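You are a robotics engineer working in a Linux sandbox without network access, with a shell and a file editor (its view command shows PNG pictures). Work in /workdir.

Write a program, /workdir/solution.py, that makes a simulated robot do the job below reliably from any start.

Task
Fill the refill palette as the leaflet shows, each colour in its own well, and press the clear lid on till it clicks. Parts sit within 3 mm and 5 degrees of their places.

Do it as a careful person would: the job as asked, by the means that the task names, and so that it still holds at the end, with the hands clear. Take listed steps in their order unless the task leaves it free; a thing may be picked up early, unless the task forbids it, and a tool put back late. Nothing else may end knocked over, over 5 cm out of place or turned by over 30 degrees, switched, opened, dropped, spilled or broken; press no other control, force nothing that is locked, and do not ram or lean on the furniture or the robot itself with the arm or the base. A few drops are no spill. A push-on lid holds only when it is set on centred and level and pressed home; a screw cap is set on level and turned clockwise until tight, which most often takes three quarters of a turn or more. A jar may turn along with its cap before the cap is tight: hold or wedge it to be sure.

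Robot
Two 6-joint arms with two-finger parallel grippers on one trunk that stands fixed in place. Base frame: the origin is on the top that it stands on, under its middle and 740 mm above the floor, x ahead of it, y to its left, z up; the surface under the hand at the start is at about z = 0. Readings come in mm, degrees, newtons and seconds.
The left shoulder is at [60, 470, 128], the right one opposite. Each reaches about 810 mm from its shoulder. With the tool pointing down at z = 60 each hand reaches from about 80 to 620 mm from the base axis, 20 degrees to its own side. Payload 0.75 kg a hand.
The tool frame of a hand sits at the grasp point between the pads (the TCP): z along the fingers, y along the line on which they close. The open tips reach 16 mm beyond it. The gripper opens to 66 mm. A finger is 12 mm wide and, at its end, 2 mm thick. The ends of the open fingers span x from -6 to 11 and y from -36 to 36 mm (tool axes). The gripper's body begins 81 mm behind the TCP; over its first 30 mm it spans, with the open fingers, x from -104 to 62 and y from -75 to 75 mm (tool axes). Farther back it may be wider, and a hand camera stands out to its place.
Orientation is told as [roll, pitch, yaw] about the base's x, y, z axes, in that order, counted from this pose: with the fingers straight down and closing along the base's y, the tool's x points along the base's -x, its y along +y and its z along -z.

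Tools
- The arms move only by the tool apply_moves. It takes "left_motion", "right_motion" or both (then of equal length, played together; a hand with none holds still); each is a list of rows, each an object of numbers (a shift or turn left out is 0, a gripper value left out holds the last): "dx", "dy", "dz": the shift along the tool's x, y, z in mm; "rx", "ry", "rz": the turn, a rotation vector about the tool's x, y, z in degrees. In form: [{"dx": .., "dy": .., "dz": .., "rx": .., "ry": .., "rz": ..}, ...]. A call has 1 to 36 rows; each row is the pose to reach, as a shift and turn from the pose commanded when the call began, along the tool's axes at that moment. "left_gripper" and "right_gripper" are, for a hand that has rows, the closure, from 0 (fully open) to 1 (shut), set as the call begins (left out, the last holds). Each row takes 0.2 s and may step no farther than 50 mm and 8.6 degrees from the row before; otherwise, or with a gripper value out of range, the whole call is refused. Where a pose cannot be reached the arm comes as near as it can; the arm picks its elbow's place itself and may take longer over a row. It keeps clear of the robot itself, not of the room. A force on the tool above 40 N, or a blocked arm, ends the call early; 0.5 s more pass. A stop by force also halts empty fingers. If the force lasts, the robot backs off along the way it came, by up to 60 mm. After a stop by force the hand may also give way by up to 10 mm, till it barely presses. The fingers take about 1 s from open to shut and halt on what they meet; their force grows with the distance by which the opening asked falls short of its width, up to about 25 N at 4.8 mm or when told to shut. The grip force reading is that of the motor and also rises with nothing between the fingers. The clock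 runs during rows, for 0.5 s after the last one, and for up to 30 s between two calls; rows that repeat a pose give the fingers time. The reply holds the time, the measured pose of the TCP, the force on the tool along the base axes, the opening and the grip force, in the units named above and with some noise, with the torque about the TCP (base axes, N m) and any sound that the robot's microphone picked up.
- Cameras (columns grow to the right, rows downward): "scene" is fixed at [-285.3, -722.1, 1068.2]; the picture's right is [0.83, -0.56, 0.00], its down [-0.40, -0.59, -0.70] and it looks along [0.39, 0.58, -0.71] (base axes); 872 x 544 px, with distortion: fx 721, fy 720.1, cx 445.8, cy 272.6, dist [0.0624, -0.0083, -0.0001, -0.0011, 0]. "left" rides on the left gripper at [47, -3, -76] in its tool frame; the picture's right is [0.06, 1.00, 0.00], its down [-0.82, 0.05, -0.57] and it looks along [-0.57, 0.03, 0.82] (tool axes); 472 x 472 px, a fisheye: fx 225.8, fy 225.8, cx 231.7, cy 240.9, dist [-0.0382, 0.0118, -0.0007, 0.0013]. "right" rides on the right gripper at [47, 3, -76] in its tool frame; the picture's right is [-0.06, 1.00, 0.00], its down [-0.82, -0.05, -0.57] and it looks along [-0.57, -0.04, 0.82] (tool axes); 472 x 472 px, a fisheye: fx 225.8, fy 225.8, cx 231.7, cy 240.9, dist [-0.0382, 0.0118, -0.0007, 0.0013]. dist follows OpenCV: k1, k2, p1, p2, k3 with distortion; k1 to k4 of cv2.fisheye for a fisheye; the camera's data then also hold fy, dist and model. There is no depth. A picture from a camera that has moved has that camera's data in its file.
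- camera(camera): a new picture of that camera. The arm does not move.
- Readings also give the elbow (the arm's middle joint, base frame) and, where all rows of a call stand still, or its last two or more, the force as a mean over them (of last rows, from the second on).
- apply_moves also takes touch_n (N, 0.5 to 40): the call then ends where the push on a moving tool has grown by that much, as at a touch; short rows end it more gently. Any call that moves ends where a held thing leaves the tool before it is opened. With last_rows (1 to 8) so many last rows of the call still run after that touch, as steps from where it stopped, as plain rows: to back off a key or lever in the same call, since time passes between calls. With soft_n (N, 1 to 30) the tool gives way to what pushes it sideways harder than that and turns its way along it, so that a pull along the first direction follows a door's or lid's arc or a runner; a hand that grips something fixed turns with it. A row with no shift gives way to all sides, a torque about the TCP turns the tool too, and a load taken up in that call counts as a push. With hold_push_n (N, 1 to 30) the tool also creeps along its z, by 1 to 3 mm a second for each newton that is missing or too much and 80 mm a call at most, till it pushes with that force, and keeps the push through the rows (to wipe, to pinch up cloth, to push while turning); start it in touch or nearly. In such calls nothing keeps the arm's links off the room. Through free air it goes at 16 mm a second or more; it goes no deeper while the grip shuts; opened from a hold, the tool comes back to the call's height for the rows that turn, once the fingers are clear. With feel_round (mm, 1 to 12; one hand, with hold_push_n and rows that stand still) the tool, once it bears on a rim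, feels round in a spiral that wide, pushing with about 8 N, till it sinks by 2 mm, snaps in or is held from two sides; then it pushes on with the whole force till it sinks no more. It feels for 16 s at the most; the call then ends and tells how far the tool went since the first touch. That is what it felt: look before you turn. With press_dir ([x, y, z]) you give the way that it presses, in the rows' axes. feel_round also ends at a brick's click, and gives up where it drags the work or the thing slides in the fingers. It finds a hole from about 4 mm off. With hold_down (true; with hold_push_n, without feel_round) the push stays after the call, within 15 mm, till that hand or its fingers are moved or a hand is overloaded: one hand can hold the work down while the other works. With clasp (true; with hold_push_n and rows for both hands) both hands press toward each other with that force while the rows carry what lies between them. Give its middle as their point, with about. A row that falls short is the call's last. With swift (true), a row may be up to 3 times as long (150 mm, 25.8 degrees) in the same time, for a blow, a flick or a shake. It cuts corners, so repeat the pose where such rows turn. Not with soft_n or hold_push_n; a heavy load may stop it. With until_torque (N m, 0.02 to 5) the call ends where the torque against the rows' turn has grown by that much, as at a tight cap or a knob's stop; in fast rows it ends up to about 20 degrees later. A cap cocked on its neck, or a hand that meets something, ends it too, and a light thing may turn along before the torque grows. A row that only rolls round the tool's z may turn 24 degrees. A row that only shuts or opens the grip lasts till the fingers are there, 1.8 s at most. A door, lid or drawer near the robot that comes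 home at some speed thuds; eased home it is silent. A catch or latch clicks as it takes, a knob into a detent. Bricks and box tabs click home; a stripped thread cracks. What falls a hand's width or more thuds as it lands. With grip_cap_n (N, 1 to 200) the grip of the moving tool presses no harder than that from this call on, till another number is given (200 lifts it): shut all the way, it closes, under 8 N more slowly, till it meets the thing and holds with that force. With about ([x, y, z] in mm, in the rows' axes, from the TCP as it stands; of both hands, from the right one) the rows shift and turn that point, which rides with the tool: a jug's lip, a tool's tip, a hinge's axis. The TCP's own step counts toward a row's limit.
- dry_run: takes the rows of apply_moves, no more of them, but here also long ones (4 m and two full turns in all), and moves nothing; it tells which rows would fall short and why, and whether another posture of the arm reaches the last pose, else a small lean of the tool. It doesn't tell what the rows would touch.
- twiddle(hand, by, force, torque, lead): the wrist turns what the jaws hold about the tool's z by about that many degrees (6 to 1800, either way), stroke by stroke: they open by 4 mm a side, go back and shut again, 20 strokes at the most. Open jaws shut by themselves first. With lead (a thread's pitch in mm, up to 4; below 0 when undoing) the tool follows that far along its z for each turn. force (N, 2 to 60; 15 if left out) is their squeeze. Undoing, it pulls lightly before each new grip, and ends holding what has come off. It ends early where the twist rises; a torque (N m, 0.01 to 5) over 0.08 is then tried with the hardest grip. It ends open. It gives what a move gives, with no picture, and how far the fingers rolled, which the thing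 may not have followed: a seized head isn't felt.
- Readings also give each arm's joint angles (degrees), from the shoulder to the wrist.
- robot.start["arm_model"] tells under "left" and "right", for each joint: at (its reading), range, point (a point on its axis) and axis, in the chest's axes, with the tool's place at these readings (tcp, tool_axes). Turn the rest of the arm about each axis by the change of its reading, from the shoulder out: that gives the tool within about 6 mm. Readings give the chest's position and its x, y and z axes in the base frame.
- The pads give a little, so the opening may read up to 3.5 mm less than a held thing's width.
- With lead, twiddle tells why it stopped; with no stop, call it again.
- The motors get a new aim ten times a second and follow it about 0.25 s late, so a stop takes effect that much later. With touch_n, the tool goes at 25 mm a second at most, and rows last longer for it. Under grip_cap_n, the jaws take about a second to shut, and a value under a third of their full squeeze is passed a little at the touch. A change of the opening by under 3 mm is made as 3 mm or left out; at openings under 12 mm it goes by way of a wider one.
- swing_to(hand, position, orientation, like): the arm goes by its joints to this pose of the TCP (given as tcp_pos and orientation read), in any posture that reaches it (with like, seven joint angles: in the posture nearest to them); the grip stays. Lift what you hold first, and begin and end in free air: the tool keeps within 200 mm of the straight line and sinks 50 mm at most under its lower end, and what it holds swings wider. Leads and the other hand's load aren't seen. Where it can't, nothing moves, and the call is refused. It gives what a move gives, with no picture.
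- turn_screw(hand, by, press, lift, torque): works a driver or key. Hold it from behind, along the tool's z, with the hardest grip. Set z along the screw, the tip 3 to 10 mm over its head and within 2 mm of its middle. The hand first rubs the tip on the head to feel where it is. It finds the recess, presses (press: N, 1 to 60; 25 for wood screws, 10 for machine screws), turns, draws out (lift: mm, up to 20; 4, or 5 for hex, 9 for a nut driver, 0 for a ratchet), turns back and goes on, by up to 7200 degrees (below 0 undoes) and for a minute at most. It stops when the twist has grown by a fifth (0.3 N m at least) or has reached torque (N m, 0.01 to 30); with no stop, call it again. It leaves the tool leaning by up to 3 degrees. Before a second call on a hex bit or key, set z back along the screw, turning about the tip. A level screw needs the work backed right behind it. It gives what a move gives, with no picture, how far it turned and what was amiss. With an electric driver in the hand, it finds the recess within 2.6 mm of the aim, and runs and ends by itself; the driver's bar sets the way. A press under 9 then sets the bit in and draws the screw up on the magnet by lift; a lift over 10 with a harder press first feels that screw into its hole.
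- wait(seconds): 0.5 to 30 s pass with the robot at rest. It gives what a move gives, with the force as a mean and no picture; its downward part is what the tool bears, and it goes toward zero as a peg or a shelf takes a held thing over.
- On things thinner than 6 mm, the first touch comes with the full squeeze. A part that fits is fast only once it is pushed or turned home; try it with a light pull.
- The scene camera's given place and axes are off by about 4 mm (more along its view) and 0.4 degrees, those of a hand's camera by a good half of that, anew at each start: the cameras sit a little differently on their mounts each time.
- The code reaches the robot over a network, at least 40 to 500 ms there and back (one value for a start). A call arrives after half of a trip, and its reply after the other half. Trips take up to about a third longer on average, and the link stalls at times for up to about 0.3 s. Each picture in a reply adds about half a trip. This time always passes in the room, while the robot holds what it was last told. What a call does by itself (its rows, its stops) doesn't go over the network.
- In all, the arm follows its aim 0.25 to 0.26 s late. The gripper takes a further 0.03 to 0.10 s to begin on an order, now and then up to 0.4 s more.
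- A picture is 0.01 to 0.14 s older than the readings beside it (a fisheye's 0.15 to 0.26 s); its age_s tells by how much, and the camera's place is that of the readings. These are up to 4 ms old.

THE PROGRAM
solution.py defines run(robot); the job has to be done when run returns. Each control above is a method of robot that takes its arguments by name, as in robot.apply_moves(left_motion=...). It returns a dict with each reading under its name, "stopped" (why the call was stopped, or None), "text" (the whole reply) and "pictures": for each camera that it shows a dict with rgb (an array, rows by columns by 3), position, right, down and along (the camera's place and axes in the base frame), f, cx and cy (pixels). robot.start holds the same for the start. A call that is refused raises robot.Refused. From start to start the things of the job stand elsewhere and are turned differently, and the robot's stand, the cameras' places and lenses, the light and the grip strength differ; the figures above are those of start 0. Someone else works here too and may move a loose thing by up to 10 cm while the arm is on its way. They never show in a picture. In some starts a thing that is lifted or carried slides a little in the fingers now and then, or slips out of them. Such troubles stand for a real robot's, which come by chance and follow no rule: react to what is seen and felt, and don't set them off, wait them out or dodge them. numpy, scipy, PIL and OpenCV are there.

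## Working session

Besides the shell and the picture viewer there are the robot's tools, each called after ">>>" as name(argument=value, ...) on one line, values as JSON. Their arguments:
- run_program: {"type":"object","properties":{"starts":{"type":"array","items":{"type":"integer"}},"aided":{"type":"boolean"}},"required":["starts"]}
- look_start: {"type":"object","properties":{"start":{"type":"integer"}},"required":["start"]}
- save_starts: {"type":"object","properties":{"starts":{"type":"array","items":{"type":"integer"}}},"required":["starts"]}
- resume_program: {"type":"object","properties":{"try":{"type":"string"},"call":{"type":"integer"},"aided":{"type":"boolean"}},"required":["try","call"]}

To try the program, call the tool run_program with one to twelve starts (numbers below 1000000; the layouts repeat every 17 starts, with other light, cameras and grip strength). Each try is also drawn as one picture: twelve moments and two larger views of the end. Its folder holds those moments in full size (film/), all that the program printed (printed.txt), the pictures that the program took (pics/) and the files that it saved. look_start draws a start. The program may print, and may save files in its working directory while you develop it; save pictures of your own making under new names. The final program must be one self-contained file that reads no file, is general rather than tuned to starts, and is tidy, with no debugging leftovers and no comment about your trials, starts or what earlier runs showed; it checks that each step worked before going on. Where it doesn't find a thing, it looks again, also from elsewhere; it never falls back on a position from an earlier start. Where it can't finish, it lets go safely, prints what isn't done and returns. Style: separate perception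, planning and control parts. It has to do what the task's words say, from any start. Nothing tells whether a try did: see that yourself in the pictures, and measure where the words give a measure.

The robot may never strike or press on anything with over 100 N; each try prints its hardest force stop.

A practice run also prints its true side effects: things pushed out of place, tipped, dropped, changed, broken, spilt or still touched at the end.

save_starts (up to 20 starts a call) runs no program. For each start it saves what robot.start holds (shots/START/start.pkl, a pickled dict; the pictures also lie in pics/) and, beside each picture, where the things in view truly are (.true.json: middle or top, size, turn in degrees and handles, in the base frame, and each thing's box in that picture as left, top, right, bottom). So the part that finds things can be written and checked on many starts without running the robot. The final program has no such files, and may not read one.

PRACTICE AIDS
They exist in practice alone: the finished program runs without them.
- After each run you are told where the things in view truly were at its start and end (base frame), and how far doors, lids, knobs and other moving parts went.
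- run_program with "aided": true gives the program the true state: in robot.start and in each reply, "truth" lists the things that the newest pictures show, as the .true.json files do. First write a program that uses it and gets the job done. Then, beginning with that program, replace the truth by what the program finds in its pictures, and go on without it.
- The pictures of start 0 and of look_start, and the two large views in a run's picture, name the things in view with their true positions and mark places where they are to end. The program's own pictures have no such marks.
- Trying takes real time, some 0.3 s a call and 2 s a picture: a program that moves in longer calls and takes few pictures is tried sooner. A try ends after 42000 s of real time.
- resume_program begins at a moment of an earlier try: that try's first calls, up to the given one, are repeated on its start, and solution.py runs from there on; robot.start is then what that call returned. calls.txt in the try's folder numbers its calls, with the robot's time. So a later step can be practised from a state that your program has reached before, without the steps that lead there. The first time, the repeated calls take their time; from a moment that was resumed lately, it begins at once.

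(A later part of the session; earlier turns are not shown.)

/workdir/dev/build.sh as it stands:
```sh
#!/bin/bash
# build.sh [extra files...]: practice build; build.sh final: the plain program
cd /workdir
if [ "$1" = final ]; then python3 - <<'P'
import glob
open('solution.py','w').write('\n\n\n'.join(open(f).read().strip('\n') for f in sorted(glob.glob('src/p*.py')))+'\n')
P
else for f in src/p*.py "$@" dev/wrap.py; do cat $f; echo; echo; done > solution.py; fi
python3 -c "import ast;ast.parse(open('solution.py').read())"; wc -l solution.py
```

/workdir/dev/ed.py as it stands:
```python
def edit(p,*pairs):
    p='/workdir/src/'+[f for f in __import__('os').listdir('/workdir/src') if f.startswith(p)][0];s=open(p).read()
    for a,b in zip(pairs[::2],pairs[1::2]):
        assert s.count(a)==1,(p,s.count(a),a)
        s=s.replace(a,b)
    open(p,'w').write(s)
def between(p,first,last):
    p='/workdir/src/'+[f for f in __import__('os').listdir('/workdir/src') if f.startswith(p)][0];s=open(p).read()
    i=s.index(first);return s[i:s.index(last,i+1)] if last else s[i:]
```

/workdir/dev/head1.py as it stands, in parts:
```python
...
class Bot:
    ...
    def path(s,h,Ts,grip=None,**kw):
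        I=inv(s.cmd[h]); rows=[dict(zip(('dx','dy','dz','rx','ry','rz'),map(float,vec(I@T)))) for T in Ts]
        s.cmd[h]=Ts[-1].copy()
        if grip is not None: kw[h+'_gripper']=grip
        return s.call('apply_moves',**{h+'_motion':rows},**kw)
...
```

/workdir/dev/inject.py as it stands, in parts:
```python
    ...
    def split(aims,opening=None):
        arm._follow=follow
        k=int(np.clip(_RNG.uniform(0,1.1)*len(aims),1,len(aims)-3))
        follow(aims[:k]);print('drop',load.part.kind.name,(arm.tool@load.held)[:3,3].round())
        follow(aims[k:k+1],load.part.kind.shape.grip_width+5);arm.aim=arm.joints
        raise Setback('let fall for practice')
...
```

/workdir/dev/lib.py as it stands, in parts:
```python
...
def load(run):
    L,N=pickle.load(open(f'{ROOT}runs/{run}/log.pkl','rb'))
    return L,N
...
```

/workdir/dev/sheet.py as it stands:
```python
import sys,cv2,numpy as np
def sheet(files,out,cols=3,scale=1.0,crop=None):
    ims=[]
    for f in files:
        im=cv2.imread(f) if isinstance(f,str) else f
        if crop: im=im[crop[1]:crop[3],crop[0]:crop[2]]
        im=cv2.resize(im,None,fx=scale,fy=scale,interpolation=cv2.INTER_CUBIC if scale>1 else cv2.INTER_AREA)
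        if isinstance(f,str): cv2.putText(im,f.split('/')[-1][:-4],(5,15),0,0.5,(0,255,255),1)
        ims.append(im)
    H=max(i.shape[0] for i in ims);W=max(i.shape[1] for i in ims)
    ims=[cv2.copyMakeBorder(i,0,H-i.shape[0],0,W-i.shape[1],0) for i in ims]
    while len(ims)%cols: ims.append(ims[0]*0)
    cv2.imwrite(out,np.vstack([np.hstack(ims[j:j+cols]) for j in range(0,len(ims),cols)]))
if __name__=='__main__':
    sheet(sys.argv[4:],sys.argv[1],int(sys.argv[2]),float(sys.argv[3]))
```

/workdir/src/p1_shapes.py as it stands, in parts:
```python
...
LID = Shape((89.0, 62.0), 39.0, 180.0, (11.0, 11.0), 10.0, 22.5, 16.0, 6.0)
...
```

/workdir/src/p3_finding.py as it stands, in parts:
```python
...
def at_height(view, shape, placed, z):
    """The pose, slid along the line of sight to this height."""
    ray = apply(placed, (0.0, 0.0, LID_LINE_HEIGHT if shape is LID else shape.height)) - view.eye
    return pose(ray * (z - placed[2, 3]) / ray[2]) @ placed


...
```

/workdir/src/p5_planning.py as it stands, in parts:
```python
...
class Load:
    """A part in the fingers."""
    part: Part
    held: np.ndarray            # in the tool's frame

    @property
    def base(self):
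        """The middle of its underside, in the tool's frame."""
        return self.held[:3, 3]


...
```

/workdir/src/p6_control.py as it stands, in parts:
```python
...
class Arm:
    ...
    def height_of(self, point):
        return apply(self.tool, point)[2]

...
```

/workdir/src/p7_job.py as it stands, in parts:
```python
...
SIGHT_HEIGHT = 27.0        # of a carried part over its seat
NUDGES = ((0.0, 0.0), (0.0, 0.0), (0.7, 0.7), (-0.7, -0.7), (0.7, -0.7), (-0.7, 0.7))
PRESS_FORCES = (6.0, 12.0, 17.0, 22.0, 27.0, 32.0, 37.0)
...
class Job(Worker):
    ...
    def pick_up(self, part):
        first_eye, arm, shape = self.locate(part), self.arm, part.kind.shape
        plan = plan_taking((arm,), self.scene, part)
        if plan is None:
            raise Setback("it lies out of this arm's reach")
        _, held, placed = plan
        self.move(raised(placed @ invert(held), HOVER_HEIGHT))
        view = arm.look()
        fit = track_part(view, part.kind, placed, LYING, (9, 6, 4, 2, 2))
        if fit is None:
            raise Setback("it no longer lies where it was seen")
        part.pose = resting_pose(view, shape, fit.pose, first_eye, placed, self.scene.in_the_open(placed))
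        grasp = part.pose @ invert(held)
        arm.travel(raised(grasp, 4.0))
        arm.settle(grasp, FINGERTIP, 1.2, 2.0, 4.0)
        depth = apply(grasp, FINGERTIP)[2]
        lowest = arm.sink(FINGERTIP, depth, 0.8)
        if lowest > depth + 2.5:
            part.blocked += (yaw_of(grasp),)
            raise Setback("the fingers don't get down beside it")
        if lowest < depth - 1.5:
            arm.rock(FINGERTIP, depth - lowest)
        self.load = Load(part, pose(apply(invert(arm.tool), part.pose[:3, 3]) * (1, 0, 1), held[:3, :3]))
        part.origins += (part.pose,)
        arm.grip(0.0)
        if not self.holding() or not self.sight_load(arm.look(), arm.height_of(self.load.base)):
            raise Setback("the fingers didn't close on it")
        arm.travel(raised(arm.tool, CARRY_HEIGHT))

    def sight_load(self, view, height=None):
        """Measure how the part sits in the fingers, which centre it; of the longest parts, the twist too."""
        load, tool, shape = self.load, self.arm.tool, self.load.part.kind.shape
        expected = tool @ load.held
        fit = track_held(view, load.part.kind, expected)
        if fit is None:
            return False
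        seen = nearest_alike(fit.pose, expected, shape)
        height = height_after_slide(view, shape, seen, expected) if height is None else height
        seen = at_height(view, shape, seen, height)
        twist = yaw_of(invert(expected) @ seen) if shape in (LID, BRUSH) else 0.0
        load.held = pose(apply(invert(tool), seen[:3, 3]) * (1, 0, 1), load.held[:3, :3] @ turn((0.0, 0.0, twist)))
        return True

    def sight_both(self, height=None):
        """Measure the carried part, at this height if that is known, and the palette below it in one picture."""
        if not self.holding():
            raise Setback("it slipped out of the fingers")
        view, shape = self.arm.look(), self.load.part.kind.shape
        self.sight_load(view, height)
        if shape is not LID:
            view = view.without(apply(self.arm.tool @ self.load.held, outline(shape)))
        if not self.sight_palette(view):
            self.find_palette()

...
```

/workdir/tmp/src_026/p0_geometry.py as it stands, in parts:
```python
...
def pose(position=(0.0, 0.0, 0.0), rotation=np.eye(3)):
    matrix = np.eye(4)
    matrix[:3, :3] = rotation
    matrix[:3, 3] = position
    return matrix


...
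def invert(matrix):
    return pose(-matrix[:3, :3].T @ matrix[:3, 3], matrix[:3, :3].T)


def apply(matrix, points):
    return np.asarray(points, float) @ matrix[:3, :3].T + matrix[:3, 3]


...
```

```bash
cd /workdir && python3 dev/z1.py 027 | cut -c1-140; python3 dev/sm.py 027_start1000 | awk '/teal eyeshadow.}/{f=1} /purple eyeshadow.}/{f=0} f' | grep -v settle | cut -c1-150
```

```text
('eyeshadow', 'left') 71 final mean 0.74 sd 0.69 [-0.7 -0.2  0.7  1.8  2.4] first [2.9 3.7 4.2]
('blusher', 'left') 21 final mean 0.58 sd 0.47 [-0.2 -0.   0.5  1.3  1.5] first [2.6 3.5 3.6]
('brush', 'right') 9 final mean 0.43 sd 0.25 [-0.1  0.   0.5  0.7  0.7] first [0.6 1.5 1.6]
('lip gloss', 'right') 10 final mean 0.39 sd 0.45 [-0.6 -0.3  0.4  1.   1. ] first [0.8 1.7 1.7]
('brush', 'left') 2 final mean 1.66 sd 0.33 [1.3 1.4 1.7 2.  2. ] first [1.8 2.  2. ]
('lip gloss', 'left') 2 final mean 0.68 sd 0.40 [0.3 0.3 0.7 1.  1.1] first [0.9 1.1 1.2]
('027_start1000', 'teal eyeshadow', 0, np.float64(5.7))
('027_start1000', 'teal eyeshadow', 1, np.float64(6.1))
('027_start1000', 'teal eyeshadow', 2, np.float64(6.0))
('027_start1000', 'teal eyeshadow', 3, np.float64(6.2))
('027_start1000', 'teal eyeshadow', 4, np.float64(6.2))
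('027_start1000', 'teal eyeshadow', 5, np.float64(5.8))
('027_start219', 'orange blusher', 0, np.float64(5.3))
('027_start319', 'brown eyeshadow', 0, np.float64(4.5))
('027_start319', 'brown eyeshadow', 1, np.float64(4.6))
('027_start319', 'brown eyeshadow', 2, np.float64(6.9))
('027_start319', 'orange blusher', 0, np.float64(5.1))
('027_start321', 'orange blusher', 0, np.float64(4.6))
('027_start77777', 'brush', 0, np.float64(2.5))
('027_start77777', 'brush', 1, np.float64(3.2))
('027_start77777', 'brush', 2, np.float64(7.7))
 123     0 put_in_place {'part': 'teal eyeshadow'}
 127     0 crossing (130.7 227.8 -1.7 y-20.0 t0.0)
 130   204 sink left -1.1 at [129.56 228.64   4.88] calls 1
 133   207 pick_up teal eyeshadow left held (2.0 0.0 22.3 y-0.0 t0.0) op 24.6 calls 10
 140     0 line_up (285.7 90.5 7.8 y87.7 t0.2) held (1.6 0.0 17.7 y-0.0 t0.0) calls 7
 143   222 sink left 3.2 at [285.58  90.27  13.55] calls 3
 155     0 line_up (285.2 90.7 7.7 y87.8 t0.2) held (1.8 0.0 17.4 y-0.0 t0.0) calls 11
 158   237 sink left 3.6 at [285.24  90.47  13.85] calls 3
 165     0 line_up (285.7 90.3 7.9 y88.0 t0.2) held (1.7 0.0 17.4 y-0.0 t0.0) calls 6
 169   247 sink left 3.5 at [284.64  90.12  13.91] calls 4
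 177   254 line_up (284.0 92.1 7.8 y88.1 t0.2) held (1.7 0.0 17.3 y-0.0 t0.0) calls 7
 180   257 sink left 3.7 at [284.46  91.34  14.04] calls 3
 194   271 line_up (283.0 91.6 7.6 y88.2 t0.2) held (1.6 0.0 17.5 y-0.0 t0.0) calls 13
 197   275 sink left 3.7 at [283.74  91.41  13.84] calls 3
 205     0 line_up (284.8 92.4 7.8 y88.2 t0.1) held (1.4 0.0 17.6 y-0.0 t0.0) calls 7
 208   285 sink left 3.3 at [284.07  91.46  13.63] calls 3
 209     0 recover {}
 216   296 sink left 1.1 at [128.64 231.3    0.09] calls 5
 218   298 put_in_place {'part': 'teal eyeshadow'}
 222     0 crossing (129.2 231.8 -0.8 y60.0 t0.0)
 225   307 sink left -0.9 at [129.25 231.24   5.14] calls 1
 228   310 pick_up teal eyeshadow left held (3.1 0.0 22.5 y-0.0 t0.0) op 24.6 calls 10
 233     0 line_up (284.0 91.9 7.9 y88.3 t0.2) held (3.1 0.0 21.9 y-0.0 t0.0) calls 5
 234   318 sink left 0.5 at [283.56  92.02  10.91] calls 1
 237   321 sink left 1.9 at [283.92  91.45   9.3 ] calls 3
 242     0 crossing (-64.8 -7.0 8.4 y-180.0 t0.2)
 242     0 check_seated off [ 0.21 -0.01  0.  ] yaw 0.0
```

```bash
cd /workdir && python3 dev/sm.py 027_start319 -q | cut -c1-120; diff <(cat src/*.py) <(cat tmp/src_026/*.py) && echo same
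```

```text
   5     0 survey pal None lid (318.1 -158.0 8.0 y89.3 t0.0) read 10 missing []
  19     0 calibrate right off [ 1.35 -0.06  0.07 -0.34 -1.85  2.47] lift 1.5 n 4 pal (237.3 91.8 0.0 y173.5 t0.0)
  29     0 calibrate left off [ 0.87  0.   -0.08 -1.84  0.73  2.04] lift -0.1 n 4 pal (237.8 87.7 0.0 y174.1 t0.0)
  29     0 put_in_place {'part': 'cream eyeshadow'}
  56     0 check_seated off [ 0.2  -0.21  0.  ] yaw -39.9
  56     0 put_in_place {'part': 'gold eyeshadow'}
  82     0 check_seated off [ 0.16 -0.32  0.  ] yaw -39.8
  82     0 put_in_place {'part': 'brown eyeshadow'}
 167     0 check_seated off [ 0.36 -0.47  0.  ] yaw -9.1
 167     0 put_in_place {'part': 'teal eyeshadow'}
 196     0 check_seated off [-0.13 -0.05  0.  ] yaw 0.7
 196     0 put_in_place {'part': 'purple eyeshadow'}
 225     0 check_seated off [-0.14 -0.55  0.  ] yaw 0.6
 225     0 put_in_place {'part': 'black eyeshadow'}
 258     0 check_seated off [ 0.11 -0.57  0.  ] yaw -20.0
 258     0 put_in_place {'part': 'pink blusher'}
 286     0 check_seated off [ 0.45 -0.55  0.  ] yaw 0.1
 286     0 put_in_place {'part': 'orange blusher'}
 331     0 check_seated off [ 0.34 -0.59  0.  ] yaw 0.5
 331     0 put_in_place {'part': 'brush'}
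 358     0 check_seated off [ 1.62 -0.6   0.  ] yaw 0.4
 358     0 put_in_place {'part': 'lip gloss'}
 368   534 hand_over {}
 376   550 put_in_place {'part': 'lip gloss'}
 403     0 check_seated off [ 0.72 -0.78  0.  ] yaw 0.1
 405     0 put_in_place {'part': 'clear lid'}
 428   637 press click True (234.1 89.9 49.1 y83.5 t13.7) calls 5
 430   640 recover {}
same
```

```bash
cd /workdir && cat > dev/z2.py <<'P'
"""Slides in the fingers: what was believed, and the heights at which the part stopped (by the hold at the pick)."""
import sys,glob;sys.path.insert(0,'/workdir/dev')
from lib import *
allz=[]
for pre in sys.argv[1:]:
  for d_ in sorted(glob.glob(f'/workdir/runs/{pre}_*')):
    run=d_.split('/')[-1];L,N=load(run);part=None;cur=None;out=[]
    ev=[(i,t,d) for i,t,d in N if t in('put_in_place','line_up','sink','check_seated','recover','pick_up','crossing')]
    for k,(i,t,d) in enumerate(ev):
        if t=='pick_up': cur=dict(part=d['part'],h0=d['held'][:3,3],tries=[],ok=False,i=i);out.append(cur)
        if t=='line_up' and d['target'] is not None:
            sk=[]
            for j in range(k+1,len(ev)):
                if ev[j][1]!='sink':break
                sk.append(ev[j][2]['left']+ev[j][2]['height']-d['target'][2,3])
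            dh=d['held'][:3,3]-cur['h0']
            if sk: cur['tries'].append((dh[0],dh[2],min(sk)+dh[2]))
        if t=='check_seated': cur['ok']=True;cur['off']=(d['seat']-d['well'])[:2,3]
    for c in out:
        if c['tries'] and 'lid' not in c['part']:
            allz.append(c['tries'][0][1])
            if abs(c['tries'][0][1])>1.9 or len(c['tries'])>2:
                print(run,c['i'],c['part'][:9],'OK' if c['ok'] else '--',' | '.join('dx%.1f dz%.1f stop%.1f'%t for t in c['tries'][:4]))
print(len(allz),np.percentile(allz,[1,5,25,50,75,95,99]))
P
python3 dev/z2.py 020 021 022 026 027
```

```text
020_start16 135 teal eyes OK dx0.6 dz6.6 stop7.3
020_start2 63 gold eyes -- dx0.0 dz0.4 stop7.4 | dx-0.5 dz1.4 stop7.2 | dx-0.4 dz1.3 stop8.3 | dx-0.9 dz2.2 stop7.0
020_start9 201 black eye OK dx0.0 dz0.3 stop4.7 | dx0.9 dz-1.2 stop4.5 | dx1.0 dz-1.6 stop4.8 | dx0.9 dz-1.2 stop4.6
020_start9 310 orange bl OK dx0.3 dz3.8 stop3.8
021_start102 310 brush -- dx0.0 dz-0.2 stop2.3 | dx0.9 dz-1.7 stop2.0 | dx1.1 dz-2.1 stop2.3 | dx0.9 dz-1.8 stop2.2
021_start103 234 orange bl OK dx0.3 dz3.2 stop3.9
021_start104 41 cream eye OK dx-0.2 dz2.1 stop7.6 | dx0.1 dz1.7 stop2.9
021_start104 231 pink blus OK dx0.2 dz3.1 stop2.3
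021_start105 163 purple ey -- dx-0.1 dz-1.2 stop4.9 | dx-0.0 dz-0.9 stop4.9 | dx-0.0 dz-1.1 stop4.7 | dx0.0 dz-1.0 stop5.3
021_start107 341 lip gloss -- dx0.0 dz0.4 stop3.6 | dx0.2 dz-0.4 stop3.9 | dx-0.2 dz0.6 stop4.0 | dx-0.3 dz0.4 stop3.2
021_start107 440 lip gloss OK dx-0.1 dz-1.0 stop3.4 | dx-0.5 dz-0.6 stop2.6 | dx-0.2 dz-1.5 stop3.2 | dx-0.2 dz-0.9 stop0.8
021_start109 169 black eye OK dx0.0 dz0.1 stop5.2 | dx0.5 dz-0.8 stop3.5 | dx1.3 dz-2.1 stop1.7
021_start109 313 lip gloss OK dx-0.1 dz-0.5 stop3.3 | dx-0.0 dz-0.7 stop1.7 | dx1.4 dz-2.3 stop4.6 | dx-0.1 dz0.6 stop0.9
021_start110 143 purple ey -- dx-0.1 dz-0.9 stop4.3 | dx0.3 dz-1.7 stop2.9 | dx1.0 dz-3.6 stop1.3 | dx1.9 dz-4.6 stop2.4
021_start110 328 pink blus OK dx0.0 dz0.1 stop5.4 | dx0.3 dz-0.4 stop5.4 | dx0.4 dz-0.5 stop2.1
021_start110 392 orange bl OK dx0.2 dz2.2 stop4.1
022_start11 299 lip gloss -- dx0.1 dz0.3 stop4.7 | dx-0.2 dz0.8 stop6.6 | dx-1.4 dz2.9 stop5.4 | dx-0.4 dz1.0 stop2.3
022_start3 293 lip gloss OK dx-0.1 dz-0.0 stop3.3 | dx0.4 dz-0.8 stop4.1 | dx-0.0 dz0.3 stop1.2
022_start31 167 black eye OK dx0.3 dz3.4 stop4.2
022_start47 151 purple ey OK dx0.2 dz2.0 stop1.6
022_start47 202 pink blus OK dx0.2 dz3.1 stop3.8
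022_start48 158 black eye OK dx0.2 dz2.9 stop2.6
022_start7 223 orange bl OK dx-0.0 dz0.1 stop4.7 | dx0.6 dz-1.1 stop5.4 | dx0.3 dz-0.5 stop5.4 | dx0.3 dz-0.6 stop0.6
026_start204 191 pink blus OK dx0.2 dz2.7 stop3.9
026_start206 33 cream eye OK dx0.3 dz3.4 stop3.1
026_start206 112 teal eyes OK dx0.2 dz2.4 stop4.4
026_start208 85 brown eye OK dx0.2 dz2.1 stop2.2
026_start211 283 lip gloss -- dx0.0 dz0.2 stop3.8 | dx0.3 dz-0.2 stop2.7 | dx0.6 dz-1.3 stop2.0 | dx0.8 dz-1.9 stop2.6
026_start214 87 brown eye OK dx0.2 dz2.0 stop1.7
026_start214 196 pink blus OK dx0.3 dz3.8 stop7.9
027_start1000 133 teal eyes -- dx-0.3 dz-4.6 stop1.2 | dx-0.1 dz-4.9 stop1.2 | dx-0.2 dz-4.8 stop1.2 | dx-0.3 dz-4.9 stop1.3
027_start219 300 lip gloss OK dx0.2 dz2.1 stop2.8
027_start319 92 brown eye OK dx0.0 dz0.6 stop5.2 | dx0.8 dz-0.4 stop4.2 | dx1.1 dz-1.0 stop5.9 | dx0.5 dz0.0 stop1.6
027_start321 84 brown eye OK dx0.2 dz2.3 stop3.0
027_start321 187 pink blus OK dx0.3 dz3.1 stop4.1
027_start77777 91 brown eye OK dx0.2 dz2.5 stop3.7
027_start77777 251 brush OK dx-0.0 dz-0.1 stop2.4 | dx0.7 dz-1.5 stop1.7 | dx0.9 dz-2.2 stop5.5 | dx-1.1 dz1.5 stop2.0
570 [-1.08 -0.73 -0.17  0.15  0.49  1.39  3.16]
```

```bash
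cd /workdir && python3 - <<'P'
import sys;sys.path.insert(0,'dev')
from ed import *
edit('p5','''    held: np.ndarray            # in the tool's frame

    @property''','''    held: np.ndarray            # in the tool's frame
    first_base: np.ndarray      # its base when the fingers closed

    @property''')
edit('p7','''        self.load = Load(part, pose(apply(invert(arm.tool), part.pose[:3, 3]) * (1, 0, 1), held[:3, :3]))
''','''        base = apply(invert(arm.tool), part.pose[:3, 3]) * (1, 0, 1)
        self.load = Load(part, pose(base, held[:3, :3]), base)
''','''        seen = at_height(view, shape, seen, height)
''','''        if shape is not LID:
            height = min(height, self.arm.height_of(load.first_base) + MOST_RISE)
        seen = at_height(view, shape, seen, height)
''','''NUDGES = (''','''MOST_RISE = 0.7            # of a refill in the fingers, where it slides down or sideways
NUDGES = (''')
P
grep -n "Load(" dev/*.py src/*.py | head; dev/build.sh
```

```text
src/p7_job.py:200:        self.load = Load(part, pose(base, held[:3, :3]), base)
2003 solution.py
```

>>> run_program(starts=[211,1000,102,110,77777,319], aided=false)

```text
start 211: the program ran to its end; ended at 614 s after 313 calls; force stops 0; side effects: none; picture: runs/028_start211/film.png
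truly, at the start (base frame, mm): refill palette middle [252.0, 48.0, 7.0], turned -109.0 degrees; cream eyeshadow refill middle [111.0, 329.0, 6.0], turned -127.0 degrees; gold eyeshadow refill middle [289.0, 214.0, 10.0], turned -89.0 degrees; brown eyeshadow refill middle [285.0, 358.0, 10.0], turned -89.0 degrees; teal eyeshadow refill middle [138.0, 224.0, 6.0], turned 41.0 degrees; purple eyeshadow refill middle [232.0, 357.0, 10.0], turned -89.0 degrees; black eyeshadow refill middle [287.0, 310.0, 10.0], turned -89.0 degrees; pink blusher refill middle [347.0, 247.0, 10.0], turned -85.0 degrees; orange blusher refill middle [345.0, 327.0, 10.0], turned -94.0 degrees; double-ended brush middle [208.0, -168.0, 10.0], turned -90.0 degrees; mini lip gloss middle [82.0, -193.0, 6.0], turned -166.0 degrees; clear palette lid middle [310.0, -210.0, 28.0], turned -90.0 degrees; lit mirror middle [475.0, -542.0, 105.0], turned -90.0 degrees; blue plug middle [350.0, -536.0, 5.0], turned -90.0 degrees; purple pyjama top middle [528.0, -353.0, 44.0], its own corners (two of the hem, then the upper outer ends) [[622.0, -345.0, 4.0], [518.0, -371.0, 2.0], [609.0, -224.0, 12.0], [597.0, -412.0, 1.0]], the middle of its top edge [418.0, -321.0, 4.0], 12% lying open; blue plug middle [349.0, -604.0, 5.0], turned -90.0 degrees
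truly, at the end (base frame, mm): refill palette middle [251.0, 49.0, 7.0], turned -108.0 degrees; cream eyeshadow refill middle [306.0, 99.0, 14.0], turned -14.0 degrees; gold eyeshadow refill middle [293.0, 62.0, 14.0], turned -98.0 degrees; brown eyeshadow refill middle [281.0, 24.0, 14.0], turned -158.0 degrees; teal eyeshadow refill middle [265.0, 113.0, 14.0], turned 132.0 degrees; purple eyeshadow refill middle [253.0, 75.0, 14.0], turned -17.0 degrees; black eyeshadow refill middle [240.0, 36.0, 14.0], turned 42.0 degrees; pink blusher refill middle [267.0, -18.0, 14.0], turned -18.0 degrees; orange blusher refill middle [226.0, -5.0, 14.0], turned -108.0 degrees; double-ended brush middle [219.0, 90.0, 16.0], turned -108.0 degrees; mini lip gloss middle [193.0, 13.0, 16.0], turned -108.0 degrees; clear palette lid middle [251.0, 49.0, 27.0], turned -108.0 degrees; blue plug middle [350.0, -536.0, 5.0], turned -90.0 degrees; lit mirror middle [475.0, -542.0, 105.0], turned -90.0 degrees; blue plug middle [349.0, -604.0, 5.0], turned -90.0 degrees; blue lead middle [246.0, -570.0, 2.0]
The palette is filled and its lid is on.
calls 314 pics 86 real 717 cpu 33

start 1000: the program ran to its end; ended at 476 s after 319 calls; force stops 0; side effects: none; picture: runs/028_start1000/film.png
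truly, at the start (base frame, mm): refill palette middle [292.0, 27.0, 7.0], turned -92.0 degrees; cream eyeshadow refill middle [84.0, 281.0, 6.0], turned -135.0 degrees; gold eyeshadow refill middle [283.0, 213.0, 10.0], turned -90.0 degrees; brown eyeshadow refill middle [283.0, 357.0, 10.0], turned -90.0 degrees; teal eyeshadow refill middle [131.0, 229.0, 6.0], turned 124.0 degrees; purple eyeshadow refill middle [229.0, 357.0, 10.0], turned -90.0 degrees; black eyeshadow refill middle [283.0, 309.0, 10.0], turned -90.0 degrees; pink blusher refill middle [342.0, 245.0, 10.0], turned -86.0 degrees; orange blusher refill middle [342.0, 325.0, 10.0], turned -95.0 degrees; double-ended brush middle [214.0, -226.0, 10.0], turned -104.0 degrees; mini lip gloss middle [67.0, -115.0, 6.0], turned -94.0 degrees; clear palette lid middle [318.0, -209.0, 28.0], turned -88.0 degrees; palette leaflet middle [515.0, 60.0, 133.0], turned -90.0 degrees; blue eyeshadow refill middle [283.0, 261.0, 10.0], turned -90.0 degrees; lid tray middle [288.0, -210.0, 13.0], turned -88.0 degrees; refill tray middle [285.0, 285.0, 7.0], turned -90.0 degrees
truly, at the end (base frame, mm): refill palette middle [293.0, 28.0, 7.0], turned -92.0 degrees; cream eyeshadow refill middle [331.0, 91.0, 14.0], turned -8.0 degrees; gold eyeshadow refill middle [329.0, 51.0, 14.0], turned -83.0 degrees; brown eyeshadow refill middle [328.0, 11.0, 14.0], turned -143.0 degrees; teal eyeshadow refill middle [288.0, 93.0, 14.0], turned -128.0 degrees; purple eyeshadow refill middle [286.0, 53.0, 14.0], turned -3.0 degrees; black eyeshadow refill middle [285.0, 13.0, 14.0], turned 57.0 degrees; pink blusher refill middle [326.0, -33.0, 14.0], turned -2.0 degrees; orange blusher refill middle [283.0, -31.0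, 14.0], turned -92.0 degrees; double-ended brush middle [249.0, 60.0, 16.0], turned -92.0 degrees; mini lip gloss middle [247.0, -23.0, 16.0], turned 88.0 degrees; clear palette lid middle [293.0, 28.0, 27.0], turned -92.0 degrees; blue plug middle [351.0, -536.0, 5.0], turned -90.0 degrees; lit mirror middle [475.0, -542.0, 105.0], turned -90.0 degrees; blue plug middle [349.0, -604.0, 5.0], turned -90.0 degrees; blue lead middle [246.0, -570.0, 2.0]
The palette is filled and its lid is on.
calls 320 pics 86 real 582 cpu 32

start 102: the program ran to its end; ended at 575 s after 372 calls; force stops 0; side effects: none; picture: runs/028_start102/film.png
truly, at the start (base frame, mm): refill palette middle [299.0, -2.0, 7.0], turned -6.0 degrees; cream eyeshadow refill middle [134.0, 176.0, 6.0], turned 171.0 degrees; gold eyeshadow refill middle [283.0, 213.0, 10.0], turned -90.0 degrees; brown eyeshadow refill middle [283.0, 357.0, 10.0], turned -90.0 degrees; teal eyeshadow refill middle [117.0, 225.0, 6.0], turned 18.0 degrees; purple eyeshadow refill middle [229.0, 357.0, 10.0], turned -90.0 degrees; black eyeshadow refill middle [283.0, 309.0, 10.0], turned -90.0 degrees; pink blusher refill middle [342.0, 245.0, 10.0], turned -86.0 degrees; orange blusher refill middle [342.0, 325.0, 10.0], turned -95.0 degrees; double-ended brush middle [93.0, -104.0, 6.0], turned 38.0 degrees; mini lip gloss middle [214.0, -268.0, 10.0], turned -84.0 degrees; clear palette lid middle [314.0, -208.0, 28.0], turned -89.0 degrees; palette leaflet middle [515.0, 60.0, 133.0], turned -90.0 degrees; lid tray middle [284.0, -208.0, 13.0], turned -89.0 degrees; refill tray middle [285.0, 285.0, 7.0], turned -90.0 degrees; green eyeshadow refill middle [229.0, 309.0, 10.0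], turned -90.0 degrees
truly, at the end (base frame, mm): refill palette middle [299.0, -2.0, 7.0], turned -7.0 degrees; cream eyeshadow refill middle [238.0, 41.0, 14.0], turned 44.0 degrees; gold eyeshadow refill middle [278.0, 37.0, 14.0], turned -96.0 degrees; brown eyeshadow refill middle [318.0, 33.0, 14.0], turned 144.0 degrees; teal eyeshadow refill middle [233.0, -1.0, 14.0], turned 131.0 degrees; purple eyeshadow refill middle [273.0, -6.0, 14.0], turned -176.0 degrees; black eyeshadow refill middle [313.0, -10.0, 14.0], turned 22.0 degrees; pink blusher refill middle [362.0, 27.0, 14.0], turned -96.0 degrees; orange blusher refill middle [357.0, -16.0, 14.0], turned -97.0 degrees; double-ended brush middle [263.0, -42.0, 16.0], turned 173.0 degrees; mini lip gloss middle [345.0, -52.0, 16.0], turned -6.0 degrees; clear palette lid middle [299.0, -2.0, 27.0], turned -6.0 degrees; blue plug middle [350.0, -536.0, 5.0], turned -90.0 degrees; lit mirror middle [475.0, -542.0, 105.0], turned -90.0 degrees; blue lead middle [246.0, -570.0, 2.0]; blue plug middle [349.0, -604.0, 5.0], turned -90.0 degrees
Setback with the cream eyeshadow: it no longer lies where it was seen.
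The palette is filled and its lid is on.
calls 373 pics 101 real 698 cpu 49

start 110: the program ran to its end; ended at 523 s after 349 calls; force stops 0; side effects: none; picture: runs/028_start110/film.png
truly, at the start (base frame, mm): refill palette middle [287.0, 23.0, 7.0], turned -87.0 degrees; cream eyeshadow refill middle [99.0, 304.0, 6.0], turned 121.0 degrees; gold eyeshadow refill middle [283.0, 213.0, 10.0], turned -90.0 degrees; brown eyeshadow refill middle [283.0, 357.0, 10.0], turned -90.0 degrees; teal eyeshadow refill middle [87.0, 203.0, 6.0], turned 135.0 degrees; purple eyeshadow refill middle [229.0, 357.0, 10.0], turned -90.0 degrees; black eyeshadow refill middle [283.0, 309.0, 10.0], turned -90.0 degrees; pink blusher refill middle [342.0, 245.0, 10.0], turned -86.0 degrees; orange blusher refill middle [342.0, 325.0, 10.0], turned -95.0 degrees; double-ended brush middle [102.0, -183.0, 6.0], turned 116.0 degrees; mini lip gloss middle [182.0, -66.0, 6.0], turned -83.0 degrees; clear palette lid middle [315.0, -220.0, 28.0], turned -88.0 degrees; lit mirror middle [475.0, -542.0, 105.0], turned -90.0 degrees; blue plug middle [350.0, -536.0, 5.0], turned -90.0 degrees; purple pyjama top middle [528.0, -353.0, 44.0], its own corners (two of the hem, then the upper outer ends) [[622.0, -345.0, 4.0], [518.0, -371.0, 2.0], [609.0, -224.0, 12.0], [597.0, -412.0, 1.0]], the middle of its top edge [418.0, -321.0, 4.0], 12% lying open; blue plug middle [349.0, -604.0, 5.0], turned -90.0 degrees
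truly, at the end (base frame, mm): refill palette middle [329.0, 62.0, 7.0], turned -88.0 degrees; cream eyeshadow refill middle [363.0, 128.0, 14.0], turned -106.0 degrees; gold eyeshadow refill middle [364.0, 89.0, 14.0], turned -98.0 degrees; brown eyeshadow refill middle [366.0, 49.0, 14.0], turned -178.0 degrees; teal eyeshadow refill middle [320.0, 127.0, 14.0], turned -73.0 degrees; purple eyeshadow refill middle [322.0, 87.0, 14.0], turned 2.0 degrees; black eyeshadow refill middle [322.0, 47.0, 14.0], turned 42.0 degrees; pink blusher refill middle [367.0, 4.0, 14.0], turned 2.0 degrees; orange blusher refill middle [324.0, 3.0, 14.0], turned 1.0 degrees; double-ended brush middle [285.0, 90.0, 16.0], turned -88.0 degrees; mini lip gloss middle [286.0, 8.0, 16.0], turned -88.0 degrees; clear palette lid middle [329.0, 62.0, 27.0], turned -88.0 degrees; blue plug middle [350.0, -536.0, 5.0], turned -90.0 degrees; lit mirror middle [475.0, -542.0, 105.0], turned -90.0 degrees; blue plug middle [349.0, -604.0, 5.0], turned -90.0 degrees; blue lead middle [246.0, -570.0, 2.0]
The palette is filled and its lid is on.
calls 350 pics 89 real 636 cpu 33

start 77777: the program ran to its end; ended at 586 s after 330 calls; force stops 0; side effects: none; picture: runs/028_start77777/film.png
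truly, at the start (base frame, mm): refill palette middle [256.0, 63.0, 7.0], turned -152.0 degrees; cream eyeshadow refill middle [141.0, 303.0, 6.0], turned -16.0 degrees; gold eyeshadow refill middle [283.0, 213.0, 10.0], turned -90.0 degrees; brown eyeshadow refill middle [283.0, 357.0, 10.0], turned -90.0 degrees; teal eyeshadow refill middle [71.0, 199.0, 6.0], turned 121.0 degrees; purple eyeshadow refill middle [229.0, 357.0, 10.0], turned -90.0 degrees; black eyeshadow refill middle [283.0, 309.0, 10.0], turned -90.0 degrees; pink blusher refill middle [342.0, 245.0, 10.0], turned -86.0 degrees; orange blusher refill middle [342.0, 325.0, 10.0], turned -95.0 degrees; double-ended brush middle [102.0, -70.0, 6.0], turned -16.0 degrees; mini lip gloss middle [215.0, -149.0, 10.0], turned -82.0 degrees; clear palette lid middle [310.0, -210.0, 28.0], turned -90.0 degrees; palette leaflet middle [514.0, 115.0, 133.0], turned -89.0 degrees; lid tray middle [280.0, -210.0, 13.0], turned -90.0 degrees; green eyeshadow refill middle [229.0, 309.0, 10.0], turned -90.0 degrees; blue eyeshadow refill middle [283.0, 261.0, 10.0], turned -90.0 degrees
truly, at the end (base frame, mm): refill palette middle [255.0, 64.0, 7.0], turned -152.0 degrees; cream eyeshadow refill middle [329.0, 63.0, 14.0], turned 51.0 degrees; gold eyeshadow refill middle [294.0, 45.0, 14.0], turned -82.0 degrees; brown eyeshadow refill middle [259.0, 26.0, 14.0], turned -142.0 degrees; teal eyeshadow refill middle [309.0, 101.0, 14.0], turned -130.0 degrees; purple eyeshadow refill middle [274.0, 82.0, 14.0], turned -61.0 degrees; black eyeshadow refill middle [239.0, 63.0, 14.0], turned 57.0 degrees; pink blusher refill middle [220.0, 4.0, 14.0], turned 29.0 degrees; orange blusher refill middle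 [200.0, 42.0, 14.0], turned -152.0 degrees; double-ended brush middle [263.0, 118.0, 16.0], turned 28.0 degrees; mini lip gloss middle [189.0, 78.0, 16.0], turned -152.0 degrees; clear palette lid middle [255.0, 64.0, 27.0], turned 29.0 degrees; blue plug middle [351.0, -536.0, 5.0], turned -90.0 degrees; lit mirror middle [475.0, -542.0, 105.0], turned -90.0 degrees; blue plug middle [349.0, -604.0, 5.0], turned -90.0 degrees; blue lead middle [246.0, -570.0, 2.0]
The palette is filled and its lid is on.
calls 331 pics 87 real 714 cpu 44

start 319: the program ran to its end; ended at 582 s after 367 calls; force stops 0; side effects: none; picture: runs/028_start319/film.png
truly, at the start (base frame, mm): refill palette middle [242.0, 88.0, 7.0], turned 174.0 degrees; cream eyeshadow refill middle [231.0, 260.0, 10.0], turned 104.0 degrees; gold eyeshadow refill middle [283.0, 263.0, 10.0], turned -90.0 degrees; brown eyeshadow refill middle [283.0, 407.0, 10.0], turned -90.0 degrees; teal eyeshadow refill middle [122.0, 305.0, 6.0], turned -87.0 degrees; purple eyeshadow refill middle [229.0, 407.0, 10.0], turned -90.0 degrees; black eyeshadow refill middle [283.0, 359.0, 10.0], turned -90.0 degrees; pink blusher refill middle [342.0, 295.0, 10.0], turned -86.0 degrees; orange blusher refill middle [342.0, 375.0, 10.0], turned -95.0 degrees; double-ended brush middle [221.0, -141.0, 10.0], turned 94.0 degrees; mini lip gloss middle [122.0, -107.0, 6.0], turned -93.0 degrees; clear palette lid middle [310.0, -160.0, 28.0], turned -90.0 degrees; lid tray middle [280.0, -160.0, 13.0], turned -90.0 degrees; palette leaflet middle [517.0, 121.0, 133.0], turned -90.0 degrees; green eyeshadow refill middle [229.0, 359.0, 10.0], turned -90.0 degrees; blue eyeshadow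 refill middle [283.0, 311.0, 10.0], turned -90.0 degrees
truly, at the end (base frame, mm): refill palette middle [242.0, 88.0, 7.0], turned 174.0 degrees; cream eyeshadow refill middle [302.0, 46.0, 14.0], turned 139.0 degrees; gold eyeshadow refill middle [263.0, 49.0, 14.0], turned -95.0 degrees; brown eyeshadow refill middle [223.0, 54.0, 14.0], turned -157.0 degrees; teal eyeshadow refill middle [307.0, 88.0, 14.0], turned -13.0 degrees; purple eyeshadow refill middle [267.0, 93.0, 14.0], turned -77.0 degrees; black eyeshadow refill middle [227.0, 97.0, 14.0], turned 63.0 degrees; pink blusher refill middle [179.0, 58.0, 14.0], turned -6.0 degrees; orange blusher refill middle [183.0, 101.0, 14.0], turned 174.0 degrees; double-ended brush middle [276.0, 128.0, 16.0], turned -5.0 degrees; mini lip gloss middle [194.0, 137.0, 16.0], turned -6.0 degrees; clear palette lid middle [242.0, 88.0, 27.0], turned -6.0 degrees; blue plug middle [350.0, -486.0, 5.0], turned -90.0 degrees; lit mirror middle [475.0, -492.0, 105.0], turned -90.0 degrees; blue plug middle [349.0, -554.0, 5.0], turned -90.0 degrees; blue lead middle [246.0, -520.0, 2.0]
The palette is filled and its lid is on.
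calls 368 pics 94 real 692 cpu 43
```

```bash
cd /workdir && python3 dev/z2.py 028 | cut -c1-150; python3 dev/sm.py 028_start102 24 48 -v | grep -v "blue\|green" | grep "cream\|recover" | cut -c1-150; dev/build.sh final && cp solution.py tmp/final_029.py && grep -c "_Spy\|pickle\|inject" solution.py; awk 'length>120' solution.py | wc -l
```

```text
028_start211 213 orange bl OK dx0.1 dz2.0 stop3.7
60 [-0.66 -0.55 -0.04  0.2   0.44  1.22  1.8 ]
  24     0 put_in_place {'part': 'cream eyeshadow'}
  26     0 track_part cream eyeshadow (136.5 172.5 4.0 y-0.0 t0.0) -> (137.5 172.3 2.5 y0.0 t0.0) n48 s1.00
  26     0 search_part cream eyeshadow floor 4 (137.5 172.3 2.5 y0.0 t0.0) n48 s1.00
  28     0 track_part cream eyeshadow (137.5 172.5 0.0 y-80.0 t0.0) -> None
  28     0 recover {}
  29    78 put_in_place {'part': 'cream eyeshadow'}
  31     0 track_part cream eyeshadow (84.5 169.0 4.0 y-0.0 t0.0) -> (80.2 169.7 -4.5 y0.0 t0.1) n45 s0.94
  31     0 search_part cream eyeshadow floor 4 (80.2 169.7 -4.5 y0.0 t0.1) n45 s0.94
  33     0 track_part cream eyeshadow (83.2 169.2 4.0 y-0.0 t0.0) -> (82.7 169.1 1.3 y0.0 t0.0) n44 s0.92
  33     0 search_part cream eyeshadow floor 4 (82.7 169.1 1.3 y0.0 t0.0) n44 s0.92
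  35     0 track_part cream eyeshadow (82.7 169.2 0.0 y-80.0 t0.0) -> (82.1 169.5 0.8 y-80.0 t0.0) n42 s0.88
  40     0 track_part cream eyeshadow (81.5 168.6 0.3 y-80.1 t0.1) -> (81.3 169.6 2.5 y-80.1 t0.2) n30 s1.00
  40     0 track_part cream eyeshadow (81.5 168.6 -3.2 y-80.1 t0.1) -> (81.3 169.6 2.4 y-80.1 t0.2) n30 s1.00
  41    92 pick_up cream eyeshadow left held (2.9 0.0 22.5 y-0.0 t0.0) op 24.4 calls 12
  43     0 track_part cream eyeshadow (242.9 40.2 33.8 y153.8 t0.3) -> (241.9 40.8 31.0 y153.8 t0.5) n30 s0.91
  43     0 track_part cream eyeshadow (242.9 40.2 30.3 y153.8 t0.3) -> (241.9 40.8 30.9 y153.8 t0.6) n30 s0.91
  46     0 track_part cream eyeshadow (243.4 36.7 21.6 y153.7 t0.9) -> (242.5 37.3 19.7 y153.7 t0.9) n30 s0.94
  46     0 track_part cream eyeshadow (243.4 36.7 18.1 y153.7 t0.9) -> (242.5 37.4 19.6 y153.7 t0.8) n31 s0.94
1932 solution.py
0
0
```

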